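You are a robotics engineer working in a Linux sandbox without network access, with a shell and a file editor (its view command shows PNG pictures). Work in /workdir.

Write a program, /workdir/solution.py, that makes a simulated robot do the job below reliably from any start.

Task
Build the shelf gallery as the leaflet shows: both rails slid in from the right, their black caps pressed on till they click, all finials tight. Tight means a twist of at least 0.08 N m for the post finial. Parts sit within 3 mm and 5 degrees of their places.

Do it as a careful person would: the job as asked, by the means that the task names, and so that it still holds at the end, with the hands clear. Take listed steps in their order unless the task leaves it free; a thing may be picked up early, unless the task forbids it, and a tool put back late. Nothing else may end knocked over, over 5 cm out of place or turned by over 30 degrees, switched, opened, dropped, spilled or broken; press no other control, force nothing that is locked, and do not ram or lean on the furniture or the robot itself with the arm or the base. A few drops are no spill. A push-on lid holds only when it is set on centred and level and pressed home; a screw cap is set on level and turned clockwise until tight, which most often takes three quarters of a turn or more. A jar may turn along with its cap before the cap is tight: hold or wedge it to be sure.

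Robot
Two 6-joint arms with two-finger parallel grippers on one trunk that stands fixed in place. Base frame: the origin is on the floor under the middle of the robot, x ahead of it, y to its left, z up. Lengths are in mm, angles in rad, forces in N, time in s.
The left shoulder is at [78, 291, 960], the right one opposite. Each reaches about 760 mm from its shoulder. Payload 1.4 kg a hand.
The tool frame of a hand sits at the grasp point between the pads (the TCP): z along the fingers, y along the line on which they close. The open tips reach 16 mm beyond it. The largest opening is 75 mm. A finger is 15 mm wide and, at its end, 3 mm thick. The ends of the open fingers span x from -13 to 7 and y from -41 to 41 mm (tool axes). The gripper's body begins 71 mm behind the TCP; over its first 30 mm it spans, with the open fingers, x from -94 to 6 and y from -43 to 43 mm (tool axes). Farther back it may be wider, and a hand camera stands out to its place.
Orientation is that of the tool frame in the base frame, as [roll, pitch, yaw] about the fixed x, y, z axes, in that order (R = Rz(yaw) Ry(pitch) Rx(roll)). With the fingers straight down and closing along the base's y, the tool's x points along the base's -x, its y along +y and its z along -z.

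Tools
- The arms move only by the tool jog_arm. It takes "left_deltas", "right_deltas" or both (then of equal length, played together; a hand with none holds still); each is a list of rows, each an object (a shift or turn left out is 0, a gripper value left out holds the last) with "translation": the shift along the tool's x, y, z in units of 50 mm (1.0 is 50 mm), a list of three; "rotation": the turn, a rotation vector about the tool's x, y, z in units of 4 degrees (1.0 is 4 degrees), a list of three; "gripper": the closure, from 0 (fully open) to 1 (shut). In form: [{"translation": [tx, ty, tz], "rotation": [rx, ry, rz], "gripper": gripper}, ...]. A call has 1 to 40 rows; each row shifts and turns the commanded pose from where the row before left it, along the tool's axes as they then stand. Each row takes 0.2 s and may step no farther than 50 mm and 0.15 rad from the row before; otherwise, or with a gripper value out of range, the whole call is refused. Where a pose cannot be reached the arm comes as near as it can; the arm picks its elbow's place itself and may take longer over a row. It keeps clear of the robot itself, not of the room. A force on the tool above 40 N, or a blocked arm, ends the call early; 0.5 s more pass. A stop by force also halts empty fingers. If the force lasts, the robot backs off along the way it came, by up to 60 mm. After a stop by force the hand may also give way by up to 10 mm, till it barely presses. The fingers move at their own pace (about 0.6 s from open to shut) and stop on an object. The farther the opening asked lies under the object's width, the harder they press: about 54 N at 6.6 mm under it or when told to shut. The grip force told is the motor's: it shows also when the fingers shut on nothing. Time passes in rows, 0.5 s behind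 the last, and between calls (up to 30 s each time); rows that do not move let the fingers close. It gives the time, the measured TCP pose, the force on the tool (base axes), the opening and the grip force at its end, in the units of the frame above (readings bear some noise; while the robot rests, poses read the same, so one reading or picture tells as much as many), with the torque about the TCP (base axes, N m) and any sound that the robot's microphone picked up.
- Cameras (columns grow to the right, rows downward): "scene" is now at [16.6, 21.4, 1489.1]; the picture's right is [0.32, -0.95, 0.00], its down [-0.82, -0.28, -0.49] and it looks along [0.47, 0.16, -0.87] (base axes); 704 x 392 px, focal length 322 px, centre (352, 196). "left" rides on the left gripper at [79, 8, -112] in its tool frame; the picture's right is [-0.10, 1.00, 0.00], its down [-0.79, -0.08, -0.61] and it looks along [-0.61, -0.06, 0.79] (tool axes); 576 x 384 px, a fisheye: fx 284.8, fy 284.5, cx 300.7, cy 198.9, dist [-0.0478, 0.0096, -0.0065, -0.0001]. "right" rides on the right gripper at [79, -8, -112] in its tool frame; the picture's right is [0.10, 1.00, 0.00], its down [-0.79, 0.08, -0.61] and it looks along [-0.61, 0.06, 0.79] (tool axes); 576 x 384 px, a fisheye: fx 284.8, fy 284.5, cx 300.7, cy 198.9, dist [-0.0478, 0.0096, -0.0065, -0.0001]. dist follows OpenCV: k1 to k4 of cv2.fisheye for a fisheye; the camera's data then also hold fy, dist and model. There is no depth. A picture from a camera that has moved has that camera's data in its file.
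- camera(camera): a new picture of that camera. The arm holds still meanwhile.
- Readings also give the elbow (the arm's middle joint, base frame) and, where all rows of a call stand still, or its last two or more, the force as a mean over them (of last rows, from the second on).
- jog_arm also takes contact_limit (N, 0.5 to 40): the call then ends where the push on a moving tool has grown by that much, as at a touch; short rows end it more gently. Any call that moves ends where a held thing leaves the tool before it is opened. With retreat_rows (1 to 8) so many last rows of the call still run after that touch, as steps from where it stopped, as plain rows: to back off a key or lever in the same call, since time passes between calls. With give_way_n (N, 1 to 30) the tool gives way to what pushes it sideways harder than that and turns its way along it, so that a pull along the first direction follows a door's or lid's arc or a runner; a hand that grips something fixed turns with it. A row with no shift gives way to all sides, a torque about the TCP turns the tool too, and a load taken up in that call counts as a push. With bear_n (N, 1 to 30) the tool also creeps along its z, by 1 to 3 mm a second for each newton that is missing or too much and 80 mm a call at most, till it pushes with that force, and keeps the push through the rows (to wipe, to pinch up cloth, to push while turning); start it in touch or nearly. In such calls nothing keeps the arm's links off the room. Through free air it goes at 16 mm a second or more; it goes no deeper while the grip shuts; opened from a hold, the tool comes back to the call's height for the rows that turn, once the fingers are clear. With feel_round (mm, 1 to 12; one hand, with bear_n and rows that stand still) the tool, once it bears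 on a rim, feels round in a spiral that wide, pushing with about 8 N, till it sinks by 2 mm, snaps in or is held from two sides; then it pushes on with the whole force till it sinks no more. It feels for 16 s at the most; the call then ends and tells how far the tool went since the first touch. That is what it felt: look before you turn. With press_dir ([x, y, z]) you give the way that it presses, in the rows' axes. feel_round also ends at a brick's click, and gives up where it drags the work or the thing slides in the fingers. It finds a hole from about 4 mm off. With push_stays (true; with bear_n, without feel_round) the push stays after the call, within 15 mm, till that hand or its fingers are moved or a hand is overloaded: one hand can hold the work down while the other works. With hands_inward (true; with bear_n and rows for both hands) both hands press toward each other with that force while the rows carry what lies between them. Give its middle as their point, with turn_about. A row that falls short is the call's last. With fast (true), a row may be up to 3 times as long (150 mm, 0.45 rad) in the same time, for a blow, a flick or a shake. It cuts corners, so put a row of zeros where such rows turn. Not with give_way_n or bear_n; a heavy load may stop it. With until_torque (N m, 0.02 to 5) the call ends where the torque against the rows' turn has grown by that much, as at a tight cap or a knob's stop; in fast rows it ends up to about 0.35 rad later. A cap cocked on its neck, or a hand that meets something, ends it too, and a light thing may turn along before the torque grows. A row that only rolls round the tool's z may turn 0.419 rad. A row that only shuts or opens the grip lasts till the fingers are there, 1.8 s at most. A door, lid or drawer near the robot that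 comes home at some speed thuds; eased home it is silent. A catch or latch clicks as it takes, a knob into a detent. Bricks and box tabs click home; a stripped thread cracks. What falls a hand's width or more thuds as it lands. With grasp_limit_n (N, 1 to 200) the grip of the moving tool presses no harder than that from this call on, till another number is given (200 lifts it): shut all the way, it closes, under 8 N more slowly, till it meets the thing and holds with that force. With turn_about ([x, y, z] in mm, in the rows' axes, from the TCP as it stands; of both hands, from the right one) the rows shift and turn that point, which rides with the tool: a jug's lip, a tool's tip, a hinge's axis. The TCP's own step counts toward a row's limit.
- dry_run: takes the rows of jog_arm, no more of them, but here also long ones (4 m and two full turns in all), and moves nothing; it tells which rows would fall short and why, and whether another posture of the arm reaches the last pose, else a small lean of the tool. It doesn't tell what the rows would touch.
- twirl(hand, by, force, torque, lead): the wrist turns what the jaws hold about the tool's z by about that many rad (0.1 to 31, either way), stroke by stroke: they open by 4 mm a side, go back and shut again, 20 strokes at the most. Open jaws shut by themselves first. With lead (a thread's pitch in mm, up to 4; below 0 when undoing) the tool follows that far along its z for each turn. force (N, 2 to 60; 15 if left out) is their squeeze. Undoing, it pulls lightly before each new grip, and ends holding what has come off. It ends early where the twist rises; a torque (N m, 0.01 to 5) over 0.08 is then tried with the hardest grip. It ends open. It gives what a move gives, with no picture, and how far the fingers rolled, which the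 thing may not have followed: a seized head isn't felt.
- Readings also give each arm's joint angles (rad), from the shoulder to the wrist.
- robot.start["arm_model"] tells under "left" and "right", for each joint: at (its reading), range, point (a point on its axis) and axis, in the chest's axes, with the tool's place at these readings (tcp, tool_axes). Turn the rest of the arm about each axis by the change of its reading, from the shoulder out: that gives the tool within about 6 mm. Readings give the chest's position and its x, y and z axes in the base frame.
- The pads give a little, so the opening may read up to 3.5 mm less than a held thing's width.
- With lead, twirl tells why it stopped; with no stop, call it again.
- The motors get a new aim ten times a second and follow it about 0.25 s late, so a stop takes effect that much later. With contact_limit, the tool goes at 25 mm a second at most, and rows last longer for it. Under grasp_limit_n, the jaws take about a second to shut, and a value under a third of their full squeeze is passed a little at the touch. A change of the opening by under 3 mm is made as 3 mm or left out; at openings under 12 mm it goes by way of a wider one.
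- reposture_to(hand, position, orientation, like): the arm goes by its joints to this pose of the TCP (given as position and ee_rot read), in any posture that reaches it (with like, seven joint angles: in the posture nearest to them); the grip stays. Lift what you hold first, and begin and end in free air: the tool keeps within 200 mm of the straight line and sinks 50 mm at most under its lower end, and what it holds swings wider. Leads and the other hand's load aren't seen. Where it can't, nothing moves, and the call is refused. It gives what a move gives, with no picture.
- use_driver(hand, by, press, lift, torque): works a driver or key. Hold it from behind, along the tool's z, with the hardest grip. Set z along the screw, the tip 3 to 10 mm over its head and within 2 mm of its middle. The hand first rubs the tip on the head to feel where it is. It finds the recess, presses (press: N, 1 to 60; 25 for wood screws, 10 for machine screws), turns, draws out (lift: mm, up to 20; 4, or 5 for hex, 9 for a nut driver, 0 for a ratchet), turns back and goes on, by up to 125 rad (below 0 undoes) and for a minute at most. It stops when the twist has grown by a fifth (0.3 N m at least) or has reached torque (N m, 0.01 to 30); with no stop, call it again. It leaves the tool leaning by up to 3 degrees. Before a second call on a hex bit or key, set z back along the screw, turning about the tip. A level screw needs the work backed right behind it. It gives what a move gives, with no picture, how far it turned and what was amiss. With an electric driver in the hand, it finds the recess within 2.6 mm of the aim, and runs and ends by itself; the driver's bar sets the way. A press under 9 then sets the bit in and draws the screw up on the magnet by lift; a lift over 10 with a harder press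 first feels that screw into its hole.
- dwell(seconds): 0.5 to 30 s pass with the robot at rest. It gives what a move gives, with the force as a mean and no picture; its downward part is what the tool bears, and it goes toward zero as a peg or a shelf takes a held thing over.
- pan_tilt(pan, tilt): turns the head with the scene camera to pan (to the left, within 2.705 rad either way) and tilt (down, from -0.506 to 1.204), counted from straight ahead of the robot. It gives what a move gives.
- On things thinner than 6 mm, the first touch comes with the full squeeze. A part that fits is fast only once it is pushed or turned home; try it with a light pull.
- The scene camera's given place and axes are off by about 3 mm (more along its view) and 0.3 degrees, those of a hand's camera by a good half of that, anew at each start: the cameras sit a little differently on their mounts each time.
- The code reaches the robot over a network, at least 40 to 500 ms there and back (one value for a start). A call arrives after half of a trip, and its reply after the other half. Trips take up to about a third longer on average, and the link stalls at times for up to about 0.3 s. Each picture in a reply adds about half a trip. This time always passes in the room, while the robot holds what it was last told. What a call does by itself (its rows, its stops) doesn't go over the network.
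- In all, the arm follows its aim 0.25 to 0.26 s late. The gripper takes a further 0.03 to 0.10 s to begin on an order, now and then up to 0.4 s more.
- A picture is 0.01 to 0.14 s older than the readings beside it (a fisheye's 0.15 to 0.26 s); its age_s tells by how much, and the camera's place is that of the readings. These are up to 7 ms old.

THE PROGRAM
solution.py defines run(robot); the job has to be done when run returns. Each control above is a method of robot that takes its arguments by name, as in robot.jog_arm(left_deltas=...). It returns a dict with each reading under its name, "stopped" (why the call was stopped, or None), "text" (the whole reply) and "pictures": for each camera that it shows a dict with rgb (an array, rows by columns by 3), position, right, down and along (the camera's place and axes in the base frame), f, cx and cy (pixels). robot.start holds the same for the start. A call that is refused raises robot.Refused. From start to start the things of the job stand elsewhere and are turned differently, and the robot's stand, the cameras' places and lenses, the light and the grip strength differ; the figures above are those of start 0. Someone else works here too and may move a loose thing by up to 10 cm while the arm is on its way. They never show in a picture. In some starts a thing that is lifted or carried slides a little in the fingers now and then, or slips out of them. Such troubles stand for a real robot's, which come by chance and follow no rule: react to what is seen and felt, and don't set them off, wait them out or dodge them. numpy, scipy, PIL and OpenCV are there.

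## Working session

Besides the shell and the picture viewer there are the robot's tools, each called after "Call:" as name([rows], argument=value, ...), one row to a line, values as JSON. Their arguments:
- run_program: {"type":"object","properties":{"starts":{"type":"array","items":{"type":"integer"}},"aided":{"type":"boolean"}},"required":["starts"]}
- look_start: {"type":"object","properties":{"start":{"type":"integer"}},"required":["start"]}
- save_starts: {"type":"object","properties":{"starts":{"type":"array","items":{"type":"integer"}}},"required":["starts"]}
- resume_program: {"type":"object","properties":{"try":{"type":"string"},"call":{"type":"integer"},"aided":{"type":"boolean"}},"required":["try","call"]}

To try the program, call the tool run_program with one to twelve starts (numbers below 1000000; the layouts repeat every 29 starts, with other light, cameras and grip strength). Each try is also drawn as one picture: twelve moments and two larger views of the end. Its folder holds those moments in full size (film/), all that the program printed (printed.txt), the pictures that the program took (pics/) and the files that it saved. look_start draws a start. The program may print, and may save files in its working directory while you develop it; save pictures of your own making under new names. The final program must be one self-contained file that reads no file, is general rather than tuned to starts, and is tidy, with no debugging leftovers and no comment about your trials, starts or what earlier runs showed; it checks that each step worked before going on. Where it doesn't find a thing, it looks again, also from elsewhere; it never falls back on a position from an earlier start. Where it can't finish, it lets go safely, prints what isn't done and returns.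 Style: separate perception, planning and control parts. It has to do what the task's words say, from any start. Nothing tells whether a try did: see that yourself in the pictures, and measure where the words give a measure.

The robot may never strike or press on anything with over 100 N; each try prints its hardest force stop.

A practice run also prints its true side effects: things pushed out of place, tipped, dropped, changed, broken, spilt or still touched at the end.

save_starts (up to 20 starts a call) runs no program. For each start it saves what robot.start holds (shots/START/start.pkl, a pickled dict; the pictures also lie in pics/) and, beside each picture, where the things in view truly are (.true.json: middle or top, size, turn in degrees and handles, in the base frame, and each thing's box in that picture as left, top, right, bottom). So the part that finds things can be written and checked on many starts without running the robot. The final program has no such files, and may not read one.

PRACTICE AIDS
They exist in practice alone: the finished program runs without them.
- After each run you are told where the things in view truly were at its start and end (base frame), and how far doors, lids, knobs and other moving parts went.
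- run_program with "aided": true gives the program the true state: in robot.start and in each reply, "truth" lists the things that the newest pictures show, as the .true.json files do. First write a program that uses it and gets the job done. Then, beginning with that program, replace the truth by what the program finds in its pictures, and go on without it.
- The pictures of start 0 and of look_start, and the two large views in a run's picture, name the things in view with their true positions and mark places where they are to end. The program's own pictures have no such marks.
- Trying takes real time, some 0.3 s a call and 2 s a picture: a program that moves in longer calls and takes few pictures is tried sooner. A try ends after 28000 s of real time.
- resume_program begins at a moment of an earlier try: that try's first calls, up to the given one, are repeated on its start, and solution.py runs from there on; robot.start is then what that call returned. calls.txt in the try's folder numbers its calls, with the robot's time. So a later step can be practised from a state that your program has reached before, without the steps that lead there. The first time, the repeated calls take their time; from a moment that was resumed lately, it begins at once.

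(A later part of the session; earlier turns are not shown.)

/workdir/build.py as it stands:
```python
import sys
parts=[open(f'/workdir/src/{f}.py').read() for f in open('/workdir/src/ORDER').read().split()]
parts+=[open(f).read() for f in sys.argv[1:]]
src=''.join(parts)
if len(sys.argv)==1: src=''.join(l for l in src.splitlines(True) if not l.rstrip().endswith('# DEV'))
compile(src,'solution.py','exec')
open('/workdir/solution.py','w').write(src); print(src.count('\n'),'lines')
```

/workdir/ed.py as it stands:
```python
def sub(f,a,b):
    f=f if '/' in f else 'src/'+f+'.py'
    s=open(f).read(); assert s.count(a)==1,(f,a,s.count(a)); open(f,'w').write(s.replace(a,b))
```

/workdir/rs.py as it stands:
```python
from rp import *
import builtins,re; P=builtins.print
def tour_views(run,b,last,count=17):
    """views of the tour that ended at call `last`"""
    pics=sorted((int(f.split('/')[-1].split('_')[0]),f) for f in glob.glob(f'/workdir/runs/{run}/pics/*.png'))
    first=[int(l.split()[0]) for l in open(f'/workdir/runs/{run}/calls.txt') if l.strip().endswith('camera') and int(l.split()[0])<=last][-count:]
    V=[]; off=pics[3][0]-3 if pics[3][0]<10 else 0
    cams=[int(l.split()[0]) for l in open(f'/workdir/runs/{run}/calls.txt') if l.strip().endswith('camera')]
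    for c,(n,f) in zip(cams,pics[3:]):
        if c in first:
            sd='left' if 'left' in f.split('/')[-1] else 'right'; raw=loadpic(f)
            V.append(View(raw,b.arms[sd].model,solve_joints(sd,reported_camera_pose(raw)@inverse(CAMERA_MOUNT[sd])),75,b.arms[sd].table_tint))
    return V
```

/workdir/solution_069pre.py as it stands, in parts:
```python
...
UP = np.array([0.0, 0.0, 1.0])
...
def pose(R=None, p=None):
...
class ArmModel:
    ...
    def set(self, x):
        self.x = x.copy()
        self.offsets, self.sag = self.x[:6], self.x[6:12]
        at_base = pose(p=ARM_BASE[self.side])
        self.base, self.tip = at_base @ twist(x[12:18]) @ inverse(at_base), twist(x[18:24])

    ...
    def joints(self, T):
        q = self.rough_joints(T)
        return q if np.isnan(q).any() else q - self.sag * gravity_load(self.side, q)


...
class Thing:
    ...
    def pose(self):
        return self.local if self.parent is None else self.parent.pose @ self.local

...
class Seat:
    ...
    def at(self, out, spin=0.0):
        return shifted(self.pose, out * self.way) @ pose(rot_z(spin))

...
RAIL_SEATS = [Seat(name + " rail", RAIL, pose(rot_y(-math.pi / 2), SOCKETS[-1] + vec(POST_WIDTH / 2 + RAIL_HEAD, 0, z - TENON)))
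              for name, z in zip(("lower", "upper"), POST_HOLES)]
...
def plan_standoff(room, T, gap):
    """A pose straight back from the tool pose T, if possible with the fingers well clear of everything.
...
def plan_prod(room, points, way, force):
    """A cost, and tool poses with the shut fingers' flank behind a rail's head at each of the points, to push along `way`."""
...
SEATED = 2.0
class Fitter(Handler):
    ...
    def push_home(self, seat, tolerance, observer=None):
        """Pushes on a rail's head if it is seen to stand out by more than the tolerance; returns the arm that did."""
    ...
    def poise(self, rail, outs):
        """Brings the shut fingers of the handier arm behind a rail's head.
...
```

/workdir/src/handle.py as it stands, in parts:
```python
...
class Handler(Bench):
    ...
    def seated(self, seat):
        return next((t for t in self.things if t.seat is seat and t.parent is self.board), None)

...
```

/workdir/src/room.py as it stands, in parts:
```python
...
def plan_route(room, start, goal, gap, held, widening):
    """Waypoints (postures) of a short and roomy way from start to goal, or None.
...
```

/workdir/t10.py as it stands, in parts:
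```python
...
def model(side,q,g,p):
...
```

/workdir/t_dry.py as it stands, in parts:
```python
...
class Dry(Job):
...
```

View /workdir/v/chk.png

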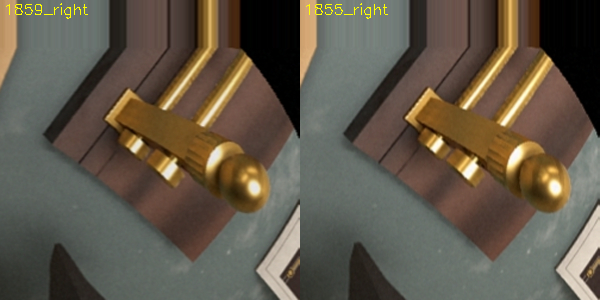

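```bash
cd /workdir; cat > /tmp/e.py <<'E'
import sys; sys.path.insert(0,'/workdir')
from ed import sub
sub('job','''        """The capped rails can still slide a little, so they are pushed home till both are seen to be there."""
        for _ in range(3):
            if not any([self.push_home(seat, 1.2) for seat in RAIL_SEATS]):
                return
''','''        """The capped rails can still slide a little, so each is pushed home, and again till both are seen to be there."""
        for tolerance in (-np.inf, 1.2, 1.2):
            if not any([self.push_home(seat, tolerance) for seat in RAIL_SEATS]):
                return
''')
sub('fitting','''        arm, pushes = self.poise(rail, [out] + stages)
''','''        arm, pushes = self.poise(rail, [max(out, SEATED)] + stages)
''')
E
python /tmp/e.py; python build.py; cat > t_prod.py <<'E'
from t_dry import *
seen={}
for d in sorted(glob.glob('/workdir/runs/0[4-6][0-9]_start*'),reverse=True):
    run=d.split('/')[-1]; lay=int(run.split('start')[1])%29
    cks=sorted(glob.glob(d+'/ck_*.pkl'),key=lambda f:int(f.split('_')[-1][:-4]))
    if lay in seen or not cks: continue
    try: b=Dry(run,cks[-1].split('/')[-1])
    except Exception: continue
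    if len(b.fast)<14: continue
    res=[]
    for seat in RAIL_SEATS:
        rail=b.seated(seat); way=b.board.pose[:3,:3]@-seat.way
        heads=[(b.board.pose@seat.at(o))[:3,3]-UP*o/80 for o in (14,2,0)]
        cost,tools,arm=min([(*plan_prod(b.room(a,[rail],alone=True),heads,way,6.0),a) for a in b.arms.values()],key=lambda p:p[0])
        room=b.room(arm); goal=arm.model.joints(plan_standoff(b.room(arm,alone=True),tools[0],0.0))
        res.append('%s %.1f route %s'%(arm.side,cost,plan_route(room,arm.q,goal,75.,None,0.08) is not None or plan_route(room,arm.q,goal,75.,None,0.025) is not None))
    seen[lay]=1; P(lay,run,*res,flush=True)
P(sorted(set(range(29))-set(seen)))
E
python t_prod.py
```

```text
2889 lines
27 068_start1042 right 3.6 route True right 3.1 route True
24 068_start1039 right 3.5 route True right 3.1 route True
23 068_start1038 right 3.8 route True right 3.6 route True
20 068_start1035 right 4.1 route True right 3.7 route True
18 068_start1033 left 5.5 route True left 4.3 route True
13 068_start1028 right 4.0 route True right 3.8 route True
19 064_start164 right 3.7 route True right 3.1 route True
17 064_start162 right 3.9 route True right 3.6 route True
16 064_start161 right 3.9 route True right 3.0 route True
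15 064_start160 right 4.0 route True left 3.2 route True
25 063_start199 left 5.8 route True left 5.3 route True
12 063_start157 right 3.5 route True right 3.0 route True
10 063_start155 right 3.8 route True right 3.1 route True
8 063_start153 right 3.8 route True left 3.1 route True
6 063_start151 right 3.6 route True right 3.2 route True
5 063_start150 left 4.7 route True left 3.9 route True
4 063_start149 right 4.4 route True right 4.1 route True
26 060_start171 right 3.8 route True right 3.3 route True
22 060_start167 left 4.1 route True left 3.8 route True
14 060_start159 right 3.8 route True right 3.5 route True
9 060_start154 left 5.9 route True left 5.2 route True
7 060_start152 right 3.9 route True right 3.4 route True
3 060_start148 left 4.4 route True left 3.5 route True
11 054_start127 right 4.3 route True right 4.0 route True
1 054_start117 right 4.5 route True left 4.1 route True
0 053_start116 right 3.7 route True right 3.3 route True
28 051_start115 left 5.0 route True left 4.3 route True
2 047_start60 right 3.7 route True right 3.4 route True
21 044_start79 right 4.3 route True right 3.9 route True
[]
```

```bash
cd /workdir; python build.py; cp solution.py solution_076.py; md5sum solution.py; diff solution_074.py solution.py
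```

```text
2889 lines
a1e6db2c5b75861bfd372d4f26d71e5d  solution.py
2544c2544
<         arm, pushes = self.poise(rail, [out] + stages)
---
>         arm, pushes = self.poise(rail, [max(out, SEATED)] + stages)
2833,2835c2833,2835
<         """The capped rails can still slide a little, so they are pushed home till both are seen to be there."""
<         for _ in range(3):
<             if not any([self.push_home(seat, 1.2) for seat in RAIL_SEATS]):
---
>         """The capped rails can still slide a little, so each is pushed home, and again till both are seen to be there."""
>         for tolerance in (-np.inf, 1.2, 1.2):
>             if not any([self.push_home(seat, tolerance) for seat in RAIL_SEATS]):
```

Call:
run_program(starts=[238,241,244,250,254,257,261])

```text
start 238: the program ran to its end; ended at 3103 s after 1589 calls; force stops 0; side effects: none; picture: runs/076_start238/film.png
truly, at the start (base frame, mm): oak shelf board middle [415.0, 81.0, 742.0], turned -81.0 degrees; gallery post middle [201.0, 241.0, 778.0], turned 67.0 degrees; gallery post middle [217.0, 476.0, 778.0], turned -8.0 degrees; gallery post middle [380.0, 387.0, 778.0], turned -176.0 degrees; gallery post middle [498.0, 326.0, 778.0], turned -81.0 degrees; gallery post middle [264.0, 273.0, 778.0], turned 129.0 degrees; gallery rail middle [210.0, 24.0, 750.0], turned 179.0 degrees; gallery rail middle [260.0, 23.0, 750.0], turned 179.0 degrees; post finial middle [308.0, -178.0, 740.0], turned 11.0 degrees; post finial middle [405.0, -266.0, 740.0], turned 72.0 degrees; post finial middle [423.0, -200.0, 740.0], turned 74.0 degrees; post finial middle [652.0, -156.0, 740.0], turned 117.0 degrees; post finial middle [607.0, -280.0, 740.0], turned -151.0 degrees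; rail end cap middle [210.0, 405.0, 746.0], turned 152.0 degrees; rail end cap middle [254.0, 382.0, 746.0], turned 152.0 degrees; rail rest middle [235.0, 20.0, 740.0], turned -91.0 degrees
truly, at the end (base frame, mm): oak shelf board middle [414.0, 81.0, 742.0], turned -82.0 degrees; gallery post middle [346.0, 233.0, 785.0], turned 96.0 degrees; gallery post middle [393.0, -83.0, 785.0], turned -82.0 degrees; gallery post middle [358.0, 154.0, 785.0], turned 97.0 degrees; gallery post middle [382.0, -4.0, 785.0], turned 97.0 degrees; gallery post middle [370.0, 74.0, 785.0], turned 97.0 degrees; gallery rail middle [370.0, 80.0, 807.0], turned -172.0 degrees; gallery rail middle [369.0, 80.0, 775.0], turned -172.0 degrees; post finial middle [382.0, -4.0, 840.0], turned -126.0 degrees; post finial middle [393.0, -83.0, 840.0], turned 169.0 degrees; post finial middle [358.0, 154.0, 840.0], turned -145.0 degrees; post finial middle [370.0, 74.0, 840.0], turned -123.0 degrees; post finial middle [346.0, 233.0, 840.0], turned -155.0 degrees; rail end cap middle [343.0, 257.0, 775.0], turned -172.0 degrees; rail end cap middle [343.0, 257.0, 807.0], turned -172.0 degrees; end cap rest middle [231.0, 391.0, 735.0], turned -118.0 degrees
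finial 5: the finial slipped out of the fingers
The shelf gallery is built.

start 241: the program ran to its end; ended at 3858 s after 1872 calls; force stops 0; side effects: none; picture: runs/076_start241/film.png
truly, at the start (base frame, mm): oak shelf board middle [535.0, 55.0, 742.0], turned 82.0 degrees; gallery post middle [490.0, 293.0, 778.0], turned -6.0 degrees; gallery post middle [365.0, 512.0, 778.0], turned -100.0 degrees; gallery post middle [743.0, 321.0, 778.0], turned 43.0 degrees; gallery post middle [393.0, 364.0, 778.0], turned -161.0 degrees; gallery post middle [400.0, 244.0, 778.0], turned -20.0 degrees; gallery rail middle [313.0, -35.0, 750.0], turned -172.0 degrees; gallery rail middle [363.0, -28.0, 750.0], turned -172.0 degrees; post finial middle [619.0, -223.0, 740.0], turned 79.0 degrees; post finial middle [554.0, -247.0, 740.0], turned 73.0 degrees; post finial middle [520.0, -343.0, 740.0], turned -57.0 degrees; post finial middle [658.0, -320.0, 740.0], turned -125.0 degrees; post finial middle [541.0, -410.0, 740.0], turned -168.0 degrees; rail end cap middle [293.0, 243.0, 746.0], turned -171.0 degrees; rail end cap middle [342.0, 250.0, 746.0], turned -171.0 degrees; end cap rest middle [319.0, 247.0, 735.0], turned -81.0 degrees
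truly, at the end (base frame, mm): oak shelf board middle [533.0, 56.0, 742.0], turned 82.0 degrees; gallery post middle [588.0, 129.0, 785.0], turned 80.0 degrees; gallery post middle [566.0, -30.0, 785.0], turned -102.0 degrees; gallery post middle [555.0, -109.0, 785.0], turned 79.0 degrees; gallery post middle [599.0, 208.0, 785.0], turned -98.0 degrees; gallery post middle [577.0, 50.0, 785.0], turned -101.0 degrees; gallery rail middle [576.0, 44.0, 775.0], turned 172.0 degrees; gallery rail middle [576.0, 44.0, 807.0], turned 172.0 degrees; post finial middle [555.0, -109.0, 840.0], turned 174.0 degrees; post finial middle [588.0, 129.0, 840.0], turned -151.0 degrees; post finial middle [599.0, 208.0, 840.0], turned -139.0 degrees; post finial middle [566.0, -30.0, 840.0], turned 138.0 degrees; post finial middle [577.0, 50.0, 840.0], turned 147.0 degrees; rail end cap middle [552.0, -133.0, 775.0], turned -8.0 degrees; rail end cap middle [552.0, -133.0, 807.0], turned -8.0 degrees; end cap rest middle [321.0, 245.0, 735.0], turned -81.0 degrees
finial 3: the fingers are held off the finial
The shelf gallery is built.

start 244: the program ran to its end; ended at 3022 s after 1539 calls; force stops 0; side effects: none; picture: runs/076_start244/film.png
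truly, at the start (base frame, mm): oak shelf board middle [408.0, 150.0, 742.0], turned -91.0 degrees; gallery post middle [243.0, 520.0, 778.0], turned -19.0 degrees; gallery post middle [603.0, 344.0, 778.0], turned 178.0 degrees; gallery post middle [348.0, 604.0, 778.0], turned -75.0 degrees; gallery post middle [266.0, 326.0, 778.0], turned 161.0 degrees; gallery post middle [203.0, 328.0, 778.0], turned 117.0 degrees; gallery rail middle [224.0, 106.0, 750.0], turned 176.0 degrees; gallery rail middle [274.0, 103.0, 750.0], turned 176.0 degrees; post finial middle [456.0, -142.0, 740.0], turned 72.0 degrees; post finial middle [418.0, -278.0, 740.0], turned -149.0 degrees; post finial middle [500.0, -365.0, 740.0], turned 64.0 degrees; post finial middle [693.0, -103.0, 740.0], turned -155.0 degrees; post finial middle [595.0, -129.0, 740.0], turned -18.0 degrees; rail end cap middle [219.0, 440.0, 746.0], turned 171.0 degrees; rail end cap middle [269.0, 433.0, 746.0], turned 171.0 degrees; rail rest middle [249.0, 101.0, 740.0], turned -94.0 degrees
truly, at the end (base frame, mm): oak shelf board middle [408.0, 150.0, 742.0], turned -91.0 degrees; gallery post middle [361.0, 71.0, 785.0], turned -93.0 degrees; gallery post middle [367.0, 311.0, 785.0], turned -92.0 degrees; gallery post middle [359.0, -8.0, 785.0], turned 89.0 degrees; gallery post middle [363.0, 151.0, 785.0], turned 86.0 degrees; gallery post middle [365.0, 231.0, 785.0], turned 85.0 degrees; gallery rail middle [363.0, 157.0, 807.0], turned 179.0 degrees; gallery rail middle [363.0, 157.0, 775.0], turned 179.0 degrees; post finial middle [361.0, 71.0, 840.0], turned 109.0 degrees; post finial middle [363.0, 151.0, 840.0], turned -78.0 degrees; post finial middle [359.0, -8.0, 840.0], turned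 -98.0 degrees; post finial middle [365.0, 231.0, 840.0], turned -144.0 degrees; post finial middle [367.0, 311.0, 840.0], turned -109.0 degrees; rail end cap middle [367.0, 335.0, 775.0], turned -1.0 degrees; rail end cap middle [367.0, 335.0, 807.0], turned -1.0 degrees; end cap rest middle [242.0, 435.0, 735.0], turned -99.0 degrees
The shelf gallery is built.

start 250: the program ran to its end; ended at 2010 s after 1350 calls; force stops 0; side effects: none; picture: runs/076_start250/film.png
truly, at the start (base frame, mm): oak shelf board middle [499.0, 145.0, 742.0], turned 89.0 degrees; gallery post middle [567.0, 558.0, 778.0], turned 151.0 degrees; gallery post middle [638.0, 216.0, 778.0], turned 136.0 degrees; gallery post middle [573.0, 412.0, 778.0], turned 40.0 degrees; gallery post middle [319.0, 228.0, 778.0], turned 67.0 degrees; gallery post middle [323.0, 466.0, 778.0], turned 49.0 degrees; gallery rail middle [317.0, -47.0, 750.0], turned 171.0 degrees; gallery rail middle [366.0, -55.0, 750.0], turned 171.0 degrees; post finial middle [630.0, -83.0, 740.0], turned -20.0 degrees; post finial middle [402.0, -312.0, 740.0], turned 131.0 degrees; post finial middle [499.0, -347.0, 740.0], turned -25.0 degrees; post finial middle [693.0, -148.0, 740.0], turned -125.0 degrees; post finial middle [579.0, -138.0, 740.0], turned 165.0 degrees; rail end cap middle [330.0, 320.0, 746.0], turned -161.0 degrees; rail end cap middle [377.0, 336.0, 746.0], turned -161.0 degrees; rail rest middle [342.0, -55.0, 740.0], turned -99.0 degrees
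truly, at the end (base frame, mm): oak shelf board middle [511.0, -58.0, 742.0], turned 71.0 degrees; gallery post middle [649.0, -20.0, 748.0], turned 67.0 degrees; gallery post middle [676.0, 44.0, 746.0], turned -113.0 degrees; gallery post middle [617.0, -97.0, 751.0], turned -117.0 degrees; gallery post middle [585.0, -171.0, 753.0], turned 67.0 degrees; gallery post middle [555.0, -242.0, 755.0], turned 68.0 degrees; gallery rail middle [636.0, -110.0, 748.0], turned -23.0 degrees; gallery rail middle [605.0, -101.0, 753.0], turned -6.0 degrees; post finial middle [633.0, -79.0, 742.0], turned 10.0 degrees; post finial middle [402.0, -312.0, 740.0], turned 131.0 degrees; post finial middle [499.0, -347.0, 740.0], turned -25.0 degrees; post finial middle [456.0, -328.0, 740.0], turned 76.0 degrees; post finial middle [580.0, -139.0, 740.0], turned -107.0 degrees; rail end cap middle [536.0, -265.0, 761.0], turned 163.0 degrees; rail end cap middle [323.0, -84.0, 747.0], turned -165.0 degrees; end cap rest middle [354.0, 327.0, 735.0], turned -71.0 degrees
post 1: the post did not go into its socket
cap of the upper rail: the cap is not where it was
cap of the upper rail: no loose cap is to be seen
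cap of the upper rail: the cap is not where it was
cap of the upper rail: the cap is not where it was
cap of the upper rail: the cap is not where it was
cap of the upper rail: the cap is not where it was
cap of the upper rail: a cap had to be drawn nearer first
cap of the upper rail: the board is not to be seen
cap of the upper rail: the board is not to be seen
cap of the upper rail: the board is not to be seen
Not done: cap of the upper rail, finial 1, finial 2, finial 3, finial 4, finial 5

start 254: the program ran to its end; ended at 4591 s after 2465 calls; force stops 2, the hardest at 40 N; side effects: none; picture: runs/076_start254/film.png
truly, at the start (base frame, mm): oak shelf board middle [574.0, 31.0, 742.0], turned 105.0 degrees; gallery post middle [290.0, 211.0, 778.0], turned -145.0 degrees; gallery post middle [298.0, 468.0, 778.0], turned 143.0 degrees; gallery post middle [400.0, 472.0, 778.0], turned 16.0 degrees; gallery post middle [435.0, 357.0, 778.0], turned 142.0 degrees; gallery post middle [365.0, 218.0, 778.0], turned 33.0 degrees; gallery rail middle [313.0, -44.0, 750.0], turned 176.0 degrees; gallery rail middle [363.0, -47.0, 750.0], turned 176.0 degrees; post finial middle [432.0, -222.0, 740.0], turned -176.0 degrees; post finial middle [492.0, -265.0, 740.0], turned 59.0 degrees; post finial middle [603.0, -285.0, 740.0], turned -173.0 degrees; post finial middle [510.0, -213.0, 746.0], turned 98.0 degrees; post finial middle [472.0, -382.0, 740.0], turned 143.0 degrees; rail end cap middle [332.0, 286.0, 746.0], turned -173.0 degrees; rail end cap middle [381.0, 292.0, 746.0], turned -173.0 degrees; rail rest middle [339.0, -49.0, 740.0], turned -94.0 degrees
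truly, at the end (base frame, mm): oak shelf board middle [572.0, 29.0, 742.0], turned 104.0 degrees; gallery post middle [656.0, -115.0, 785.0], turned 104.0 degrees; gallery post middle [597.0, 118.0, 785.0], turned 104.0 degrees; gallery post middle [577.0, 195.0, 785.0], turned -76.0 degrees; gallery post middle [616.0, 40.0, 785.0], turned 103.0 degrees; gallery post middle [636.0, -37.0, 785.0], turned -79.0 degrees; gallery rail middle [617.0, 35.0, 775.0], turned 14.0 degrees; gallery rail middle [618.0, 35.0, 807.0], turned 14.0 degrees; post finial middle [636.0, -37.0, 840.0], turned 129.0 degrees; post finial middle [656.0, -115.0, 840.0], turned -124.0 degrees; post finial middle [597.0, 118.0, 840.0], turned -154.0 degrees; post finial middle [577.0, 195.0, 840.0], turned -3.0 degrees; post finial middle [616.0, 40.0, 840.0], turned 167.0 degrees; rail end cap middle [662.0, -138.0, 807.0], turned 14.0 degrees; rail end cap middle [661.0, -139.0, 775.0], turned 14.0 degrees; end cap rest middle [358.0, 289.0, 735.0], turned -83.0 degrees
post 2: the post did not go into its socket
post 2: the post did not go into its socket
cap of the lower rail: stopped in row 6 (left hand): the arm was blocked; the commanded pose is now the measured one
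cap of the upper rail: stopped in row 10 (right hand): the force on the tool passed its limit at 40 N (the readings are from after the stop); the commanded pose is now the measured one
finial 5: the finial is not where it was
finial 5: the finial does not go over its stud
The shelf gallery is built.

start 257: the program ran to its end; ended at 4568 s after 1933 calls; force stops 0; side effects: none; picture: runs/076_start257/film.png
truly, at the start (base frame, mm): oak shelf board middle [556.0, 264.0, 742.0], turned 101.0 degrees; gallery post middle [378.0, 594.0, 778.0], turned -28.0 degrees; gallery post middle [510.0, 707.0, 740.0], turned -143.0 degrees; gallery post middle [692.0, 505.0, 778.0], turned -21.0 degrees; gallery post middle [339.0, 318.0, 778.0], turned -55.0 degrees; gallery post middle [379.0, 521.0, 778.0], turned 92.0 degrees; gallery rail middle [350.0, 103.0, 750.0], turned -179.0 degrees; gallery rail middle [400.0, 104.0, 750.0], turned -179.0 degrees; post finial middle [489.0, -88.0, 740.0], turned 68.0 degrees; post finial middle [453.0, -143.0, 740.0], turned -156.0 degrees; post finial middle [489.0, -202.0, 740.0], turned 90.0 degrees; post finial middle [492.0, 9.0, 740.0], turned 52.0 degrees; post finial middle [571.0, -40.0, 740.0], turned -57.0 degrees; rail end cap middle [349.0, 419.0, 746.0], turned -158.0 degrees; rail end cap middle [395.0, 438.0, 746.0], turned -158.0 degrees; end cap rest middle [373.0, 429.0, 735.0], turned -68.0 degrees
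truly, at the end (base frame, mm): oak shelf board middle [556.0, 264.0, 742.0], turned 101.0 degrees; gallery post middle [616.0, 194.0, 785.0], turned -82.0 degrees; gallery post middle [568.0, 429.0, 785.0], turned 101.0 degrees; gallery post middle [584.0, 351.0, 785.0], turned -82.0 degrees; gallery post middle [600.0, 273.0, 785.0], turned -81.0 degrees; gallery post middle [631.0, 116.0, 785.0], turned 101.0 degrees; gallery rail middle [601.0, 267.0, 807.0], turned 12.0 degrees; gallery rail middle [601.0, 267.0, 775.0], turned -169.0 degrees; post finial middle [616.0, 194.0, 840.0], turned -138.0 degrees; post finial middle [584.0, 351.0, 840.0], turned -158.0 degrees; post finial middle [631.0, 116.0, 840.0], turned -150.0 degrees; post finial middle [600.0, 273.0, 840.0], turned 107.0 degrees; post finial middle [568.0, 429.0, 840.0], turned 142.0 degrees; rail end cap middle [636.0, 92.0, 775.0], turned 11.0 degrees; rail end cap middle [637.0, 92.0, 807.0], turned 12.0 degrees; end cap rest middle [375.0, 429.0, 735.0], turned -68.0 degrees
post 4: a pose lies out of reach
finial 2: the finial is not where it was
The shelf gallery is built.

start 261: the program ran to its end; ended at 3547 s after 1729 calls; force stops 0; side effects: none; picture: runs/076_start261/film.png
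truly, at the start (base frame, mm): oak shelf board middle [568.0, 107.0, 742.0], turned -101.0 degrees; gallery post middle [630.0, 388.0, 778.0], turned 119.0 degrees; gallery post middle [767.0, 387.0, 778.0], turned -156.0 degrees; gallery post middle [359.0, 424.0, 778.0], turned 55.0 degrees; gallery post middle [467.0, 518.0, 778.0], turned 90.0 degrees; gallery post middle [520.0, 359.0, 778.0], turned 173.0 degrees; gallery rail middle [358.0, -46.0, 750.0], turned -179.0 degrees; gallery rail middle [408.0, -44.0, 750.0], turned -179.0 degrees; post finial middle [481.0, -187.0, 740.0], turned -82.0 degrees; post finial middle [525.0, -152.0, 740.0], turned 68.0 degrees; post finial middle [564.0, -239.0, 740.0], turned 49.0 degrees; post finial middle [686.0, -159.0, 740.0], turned 144.0 degrees; post finial middle [570.0, -313.0, 740.0], turned -33.0 degrees; rail end cap middle [365.0, 221.0, 746.0], turned 166.0 degrees; rail end cap middle [414.0, 209.0, 746.0], turned 166.0 degrees; post holder middle [550.0, 455.0, 742.0], turned -90.0 degrees
truly, at the end (base frame, mm): oak shelf board middle [567.0, 108.0, 742.0], turned -101.0 degrees; gallery post middle [538.0, 195.0, 785.0], turned 77.0 degrees; gallery post middle [553.0, 274.0, 785.0], turned -103.0 degrees; gallery post middle [493.0, -40.0, 785.0], turned 79.0 degrees; gallery post middle [508.0, 38.0, 785.0], turned 77.0 degrees; gallery post middle [523.0, 117.0, 785.0], turned 76.0 degrees; gallery rail middle [524.0, 122.0, 775.0], turned 169.0 degrees; gallery rail middle [524.0, 122.0, 807.0], turned 169.0 degrees; post finial middle [493.0, -40.0, 840.0], turned -176.0 degrees; post finial middle [523.0, 117.0, 840.0], turned -167.0 degrees; post finial middle [553.0, 274.0, 840.0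], turned 142.0 degrees; post finial middle [508.0, 38.0, 840.0], turned 170.0 degrees; post finial middle [538.0, 195.0, 840.0], turned 169.0 degrees; rail end cap middle [558.0, 298.0, 807.0], turned 169.0 degrees; rail end cap middle [557.0, 298.0, 775.0], turned 169.0 degrees; post holder middle [550.0, 455.0, 742.0], turned -90.0 degrees
post 1: a pose lay out of reach
The shelf gallery is built.
```

```bash
cd /workdir; awk '{printf "%s:%d:%s ", $1,$2,substr($4,1,1)}' runs/076_start250/calls.txt | tr ' ' '\n' | awk -F: '$1>520 && $3=="c"' | tr '\n' ' '; sed -n 225,240p src/scene.py; sed -n 290,468p src/scene.py
```

```text
526:950:c 527:950:c 534:965:c 538:970:c 568:1012:c 572:1033:c 602:1088:c 613:1105:c 617:1108:c 621:1112:c 625:1115:c 629:1120:c 633:1124:c 637:1128:c 641:1131:c 645:1135:c 652:1144:c 656:1147:c 660:1151:c 664:1154:c 668:1158:c 672:1161:c 676:1168:c 680:1172:c 691:1190:c 695:1193:c 699:1197:c 703:1200:c 707:1204:c 711:1208:c 715:1212:c 719:1216:c 723:1219:c 730:1228:c 734:1231:c 738:1235:c 742:1238:c 746:1242:c 750:1246:c 754:1253:c 758:1257:c 762:1283:c 773:1297:c 777:1300:c 781:1304:c 785:1307:c 789:1312:c 793:1316:c 797:1320:c 801:1324:c 805:1328:c 812:1336:c 816:1339:c 820:1343:c 824:1346:c 828:1351:c 832:1354:c 836:1361:c 840:1366:c 844:1393:c 855:1408:c 859:1411:c 863:1415:c 867:1418:c 871:1422:c 875:1427:c 879:1431:c 883:1434:c 887:1438:c 894:1446:c 898:1450:c 902:1453:c 906:1457:c 910:1461:c 914:1464:c 918:1471:c 922:1476:c 926:1504:c 937:1517:c 941:1520:c 945:1524:c 949:1527:c 953:1532:c 957:1536:c 961:1540:c 965:1543:c 969:1547:c 976:1555:c 980:1558:c 984:1562:c 988:1566:c 992:1570:c 996:1574:c 1000:1580:c 1004:1585:c 1008:1612:c 1019:1626:c 1023:1630:c 1027:1633:c 1031:1637:c 1035:1641:c 1039:1646:c 1043:1650:c 1047:1653:c 1051:1657:c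 1058:1666:c 1062:1669:c 1066:1673:c 1070:1676:c 1074:1680:c 1078:1684:c 1082:1691:c 1086:1695:c 1090:1725:c 1120:1770:c 1124:1773:c 1128:1777:c 1132:1781:c 1136:1785:c 1140:1789:c 1144:1793:c 1148:1796:c 1152:1800:c 1159:1808:c 1163:1811:c 1167:1816:c 1171:1819:c 1175:1823:c 1179:1827:c 1183:1833:c 1187:1838:c 1198:1851:c 1202:1854:c 1206:1858:c 1210:1861:c 1214:1866:c 1218:1870:c 1222:1874:c 1226:1878:c 1230:1881:c 1237:1890:c 1241:1893:c 1245:1897:c 1249:1900:c 1253:1904:c 1257:1908:c 1261:1915:c 1265:1919:c 1276:1933:c 1280:1936:c 1284:1940:c 1288:1943:c 1292:1947:c 1296:1952:c 1300:1956:c 1304:1959:c 1308:1963:c 1315:1972:c 1319:1975:c 1323:1979:c 1327:1982:c 1331:1986:c 1335:1990:c 1339:1996:c 1343:2001:c               for name, z in zip(("lower", "upper"), POST_HOLES)]
CAP_SEATS = [Seat("cap of the " + seat.name, CAP, seat.at(CAP_DEPTH - RAIL_LENGTH)) for seat in RAIL_SEATS]


def board_about(board, point):
    return Freedom(board, (3, 3, 2), (0.25, 0.25, 0.4), pose(p=point))


def shaft_goes_on(views, things, T):
    """Whether a rail's shaft is seen behind what looks like its head at T."""
    stub = Thing(STUB, T)
    survey = Survey(views, [Freedom(stub, (2, 2, 0.1), (2, 2, 0.1), T)], things)
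    return survey.support(stub)[1] > 6 and survey.merit(stub) > 0.3


def sight_in_seat(views, things, part, outs, least):


class Overhead:
    """A grid over the table on which the views vote for materials."""

    def __init__(self, views, low, high, cell):
        self.views, self.cell = views, cell
        self.xy = np.stack(np.meshgrid(*[np.arange(a, b, cell) for a, b in zip(low, high)], indexing="ij"), -1)

    def votes(self, material, z, explained=()):
        return vote(self.views, material, np.dstack([self.xy, np.broadcast_to(z, self.xy.shape[:2])]), explained)

    def places(self, votes, length, width, most):
        """The best few (score, x, y, turn) for a footprint with the material inside and not around it."""
        rim = max(8.0, 0.12 * width)
        half = int((math.hypot(length, width) / 2 + rim) / self.cell) + 2
        x, y = np.indices((2 * half + 1,) * 2) * self.cell - half * self.cell
        best, best_turn = np.full(votes.shape, -1.0), np.zeros(votes.shape)
        count = 1 if length == width else int(np.clip(math.pi * length / min(width, 40), 8, 120))
        for turn in np.arange(count) * math.pi / count:
            u, v = x * math.cos(turn) + y * math.sin(turn), y * math.cos(turn) - x * math.sin(turn)
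            out = np.maximum(np.abs(u) - length / 2, np.abs(v) - width / 2)
            inside, around = ramp(out, 0, -self.cell), (out > 2) & (out < rim + 2)
            kernel = (0.6 * inside / inside.sum() - 0.4 * around / around.sum()).astype(np.float32)
            score = cv2.filter2D(votes, -1, kernel, borderType=cv2.BORDER_CONSTANT)
            best_turn[score > best], best = turn, np.maximum(best, score)
        found = []
        while len(found) < most and best.max() > 0.2:
            at = np.unravel_index(best.argmax(), best.shape)
            found.append((best[at], *self.xy[at], best_turn[at]))
            local = (self.xy - self.xy[at]) @ rot_z(best_turn[at])[:2, :2]
            best[(np.abs(local) < vec(length, width) * 0.7 + 4).all(-1)] = -1
        return found


def ground_height(things, xy):
    """Height of what lies under the points: the table, or the top of a fixture."""
    z = np.full(np.shape(xy)[:-1], TABLE_Z)
    for thing in things:
        if thing.kind.top is not None:
            local = (xy - thing.pose[:2, 3]) @ thing.pose[:2, :2]
            z[(np.abs(local) < thing.shape.corners.max(0)[:2]).all(-1)] = TABLE_Z + thing.kind.top
    return z


def best_views(views, thing, count):
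    """The views that show most of a thing, each from a different direction."""
    corners = apply(thing.pose, thing.shape.corners[::max(len(thing.shape.corners) // 16, 1)])
    worth = np.array([view.shows(corners).mean() / np.linalg.norm(view.camera[:3, 3] - thing.middle) for view in views])
    sights = np.array([unit(view.camera[:3, 3] - thing.middle) for view in views])
    chosen = []
    while len(chosen) < count and worth.max(initial=0) > 0:
        k = worth.argmax()
        chosen.append(views[k])
        worth = worth * (1 - 0.5 * ramp(sights @ sights[k], 0.8, 1.0))
        worth[k] = 0
    return chosen


def try_place(views, things, kind, stance, place):
    """The best-fitting thing of a kind at a place on the table, as a list of at most one (merit, thing)."""
    _, x, y, turn = place
    z = TABLE_Z if stance.on_table else float(ground_height(things, vec(x, y)))
    tilt, swing = 0.3 if kind.top else stance.play, min(20.0, 600 / stance.footprint[0])
    best = None
    for local in stance.poses:
        thing = Thing(kind, pose(rot_z(turn), vec(x, y, z)) @ local, stance)
        chosen = best_views(views, thing, 4)
        if chosen:
            survey = Survey(chosen, [Freedom(thing, (5, 5, stance.play), (tilt, tilt, swing))], things, (10, 6, 3.5, 2.5), 5.0)
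            share, extent = survey.support(thing)
            if extent > 12 and (best is None or share > best[0]):
                best = share, thing, survey
    if best is None:
        return []
    share, thing, survey = best
    survey.commit()
    survey.mend_spin(thing)
    merit = survey.merit(thing)
    if kind is RAIL:
        thing.pose = max((thing.pose, thing.pose @ END_FOR_END), key=lambda T: head_evidence(views, things, T))
        merit = (merit + solidity(views, thing)) / 2
    return [(merit, thing)]


def restance(survey, things, part):
    """Gives a small part another stance or heading if a close view fits that clearly better. Returns whether it does."""
    others, place = [t for t in things if t is not part], (0, *part.middle[:2], 0)
    tried = [entry for stance in part.kind.stances for entry in try_place(survey.views, others, part.kind, stance, place)]
    merit, found = max(tried, key=lambda entry: entry[0], default=(0, part))
    if merit < max(SURE, survey.merit(part) + 0.13) or found.pose[:3, 2] @ part.pose[:3, 2] > 0.9:
        return False
    part.pose, part.stance = found.pose, found.stance
    return True


def head_evidence(views, things, T):
    """Above zero where the views show a rail's head at T, below where they show that there is none."""
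    head = Thing(HEAD, T)
    chosen = best_views(views, head, 4)
    if not chosen:
        return 0.0
    survey = Survey(chosen, [Freedom(head, (1, 1, 3), (1, 1, 1), T)], things)
    return (survey.merit(head) - 0.3) * survey.support(head)[1]


def find(views, things, kind, wanted, area):
    """Up to `wanted` things of a kind that the views show in an area (two corners), besides the known `things`."""
    overhead = Overhead(views, *area, 2.0 if kind.top is None else 4.0)
    material, tried = kind.shape.material, []
    ground = ground_height(things, overhead.xy)

    def best(least):
        chosen = []
        for merit, thing in sorted(tried, key=lambda entry: -entry[0]):
            if merit > least and not any(overlap(thing, other) for other in list(things) + chosen):
                chosen.append(thing)
        return chosen[:wanted]

    for stance in kind.stances:
        explained = [(t.shape, t.pose) for t in list(things) + best(SURE) if t.shape.material == material]
        votes = overhead.votes(material, stance.level + (TABLE_Z if stance.on_table else ground), explained)
        for place in overhead.places(votes, *stance.footprint, wanted - len(best(SURE)) + 3):
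            tried += try_place(views, list(things) + best(SURE), kind, stance, place)
            if len(best(SURE)) == wanted:
                return best(SURE)
    return best(LIKELY)


def board_guesses(views):
    """Rough poses of the board, either way round, from views of arms that aren't calibrated yet."""
    overhead = Overhead(views, (150, -500), (950, 700), 4.0)
    places = overhead.places(overhead.votes("board", TABLE_Z + BOARD_TOP), *BOARD.stances[0].footprint, 1)
    return [pose(rot_z(turn), vec(x, y, TABLE_Z)) @ local for _, x, y, turn in places for local in BOARD.stances[0].poses]


def refind_board(views, things, board):
    """Follows the board, with what is fitted to it, to where the views show it. Returns whether they do."""
    was, found = board.pose, []
    moved = [T for T in board_guesses(views) if T[:3, 0] @ was[:3, 0] > 0]
    for board.pose in [was] + moved:
        survey = Survey(best_views(views, board, 6), [Freedom(board, (10, 10, 1), (0.1, 0.1, 3))], things, (20, 10, 5, 2.5), 6.0)
        found.append((survey.support(board)[0], survey.pose_of(board)))
    share, T = max(found, key=lambda entry: entry[0])
    board.pose = pose(rot_z(math.atan2(T[1, 0], T[0, 0])), vec(T[0, 3], T[1, 3], TABLE_Z)) if share > LIKELY else was
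    return share > LIKELY


def table_area(views):
    """Two corners of the table top: the largest patch of its colour."""
    overhead = Overhead(views, (100, -800), (1100, 1000), 8.0)
    votes = cv2.blur(overhead.votes("table", TABLE_Z), (3, 3))
    _, labels, stats, _ = cv2.connectedComponentsWithStats((votes > -0.2).astype(np.uint8) & (votes != 0))
    xy = overhead.xy[labels == 1 + stats[1:, cv2.CC_STAT_AREA].argmax()]
    return np.percentile(xy, 0.5, axis=0) - 15, np.percentile(xy, 99.5, axis=0) + 15


def overlap(a, b):
    """Whether two things claim the same room."""
    return min(b.shape.distance(apply(inverse(b.pose), a.middle)), a.shape.distance(apply(inverse(a.pose), b.middle))) < 3.0


class Clutter:
    """Height map of what stands on the table besides the kit. The leaflet leans away from the robot."""

    CELL, SLOPE, HIGHEST = 6.0, 1.4, 270.0

    def __init__(self, views, things, area):
        self.low = area[0] + 45
        overhead = Overhead(views, self.low, area[1] - 45, self.CELL)
        foreign = overhead.votes("table", TABLE_Z, [(t.shape, t.pose) for t in things]) < -0.6
        foreign = cv2.morphologyEx(foreign.astype(np.uint8), cv2.MORPH_OPEN, np.ones((9, 9), np.uint8))
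        foreign[-1] = 1
        behind = np.maximum.accumulate(cv2.dilate(foreign, np.ones((5, 5), np.uint8)), axis=0)
        self.heights = TABLE_Z + np.minimum(np.cumsum(behind, axis=0) * self.CELL * self.SLOPE, self.HIGHEST)

    def height(self, xy):
        cell = np.clip(((xy - self.low) / self.CELL).round().astype(int), 0, np.array(self.heights.shape) - 1)
        return self.heights[cell[..., 0], cell[..., 1]]
```

View /workdir/runs/076_start250/film.png

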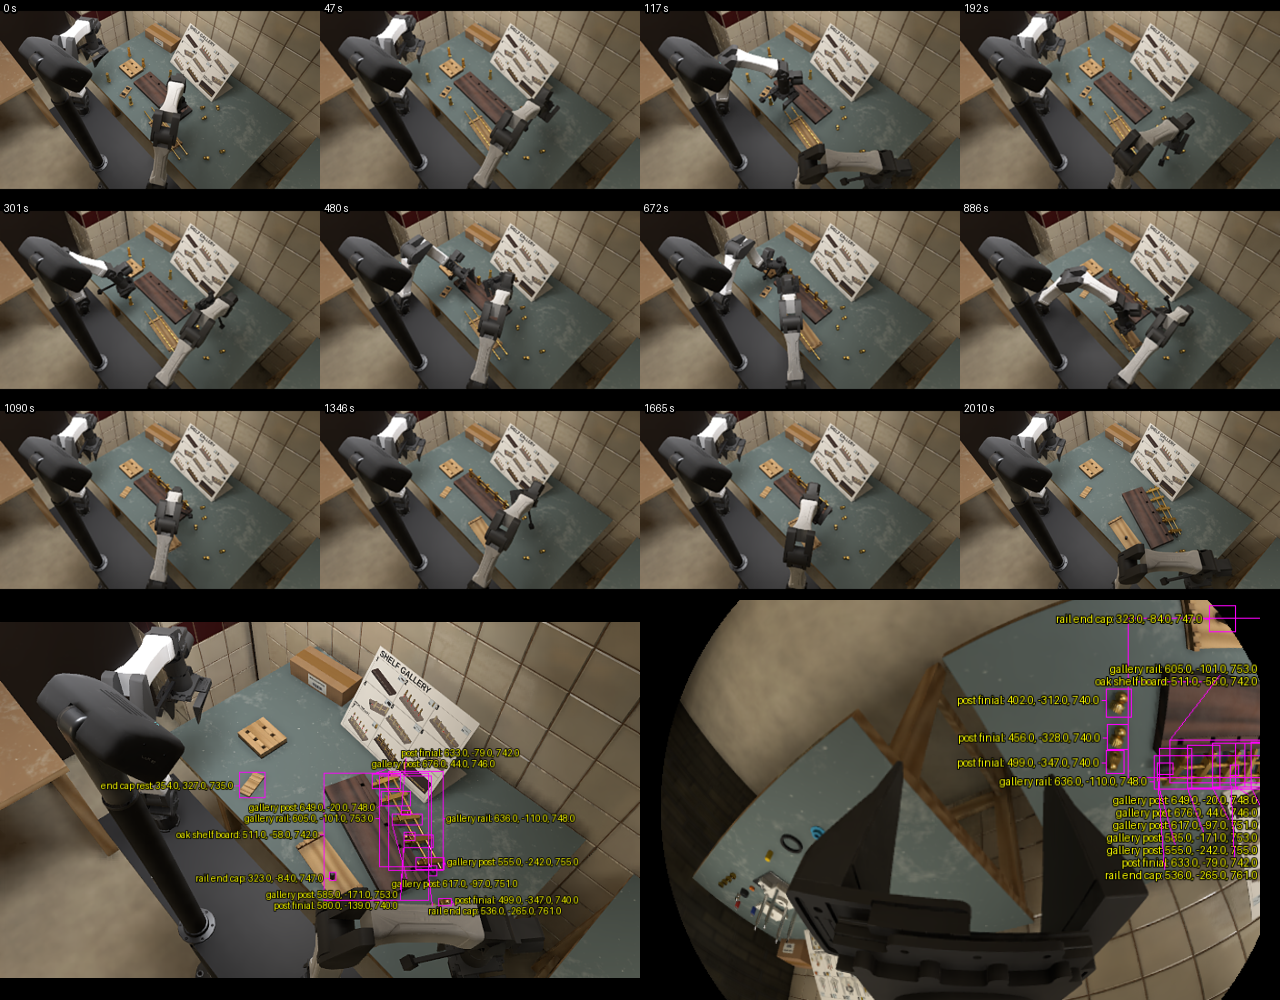

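```bash
cd /workdir; md5sum solution.py; ls runs | tail -8; cat runs/076_start250/printed.txt | tail -60; ls runs/076_start250 runs/076_start250/pics | head -30
```

```text
a1e6db2c5b75861bfd372d4f26d71e5d  solution.py
075_start237
076_start238
076_start241
076_start244
076_start250
076_start254
076_start257
076_start261
post 1: the post did not go into its socket
cap of the upper rail: the cap is not where it was
cap of the upper rail: no loose cap is to be seen
cap of the upper rail: the cap is not where it was
cap of the upper rail: the cap is not where it was
cap of the upper rail: the cap is not where it was
cap of the upper rail: the cap is not where it was
cap of the upper rail: a cap had to be drawn nearer first
cap of the upper rail: the board is not to be seen
cap of the upper rail: the board is not to be seen
cap of the upper rail: the board is not to be seen
Not done: cap of the upper rail, finial 1, finial 2, finial 3, finial 4, finial 5
runs/076_start250:
calls.txt
film
film.png
pics
printed.txt
solution.py

runs/076_start250/pics:
000_left.json
000_left.png
000_right.json
000_right.png
000_scene.json
000_scene.png
004_left.json
004_left.png
006_left.json
006_left.png
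009_left.json
009_left.png
011_left.json
011_left.png
014_left.json
014_left.png
016_left.json
016_left.png
019_left.json
019_left.png
021_left.json
```

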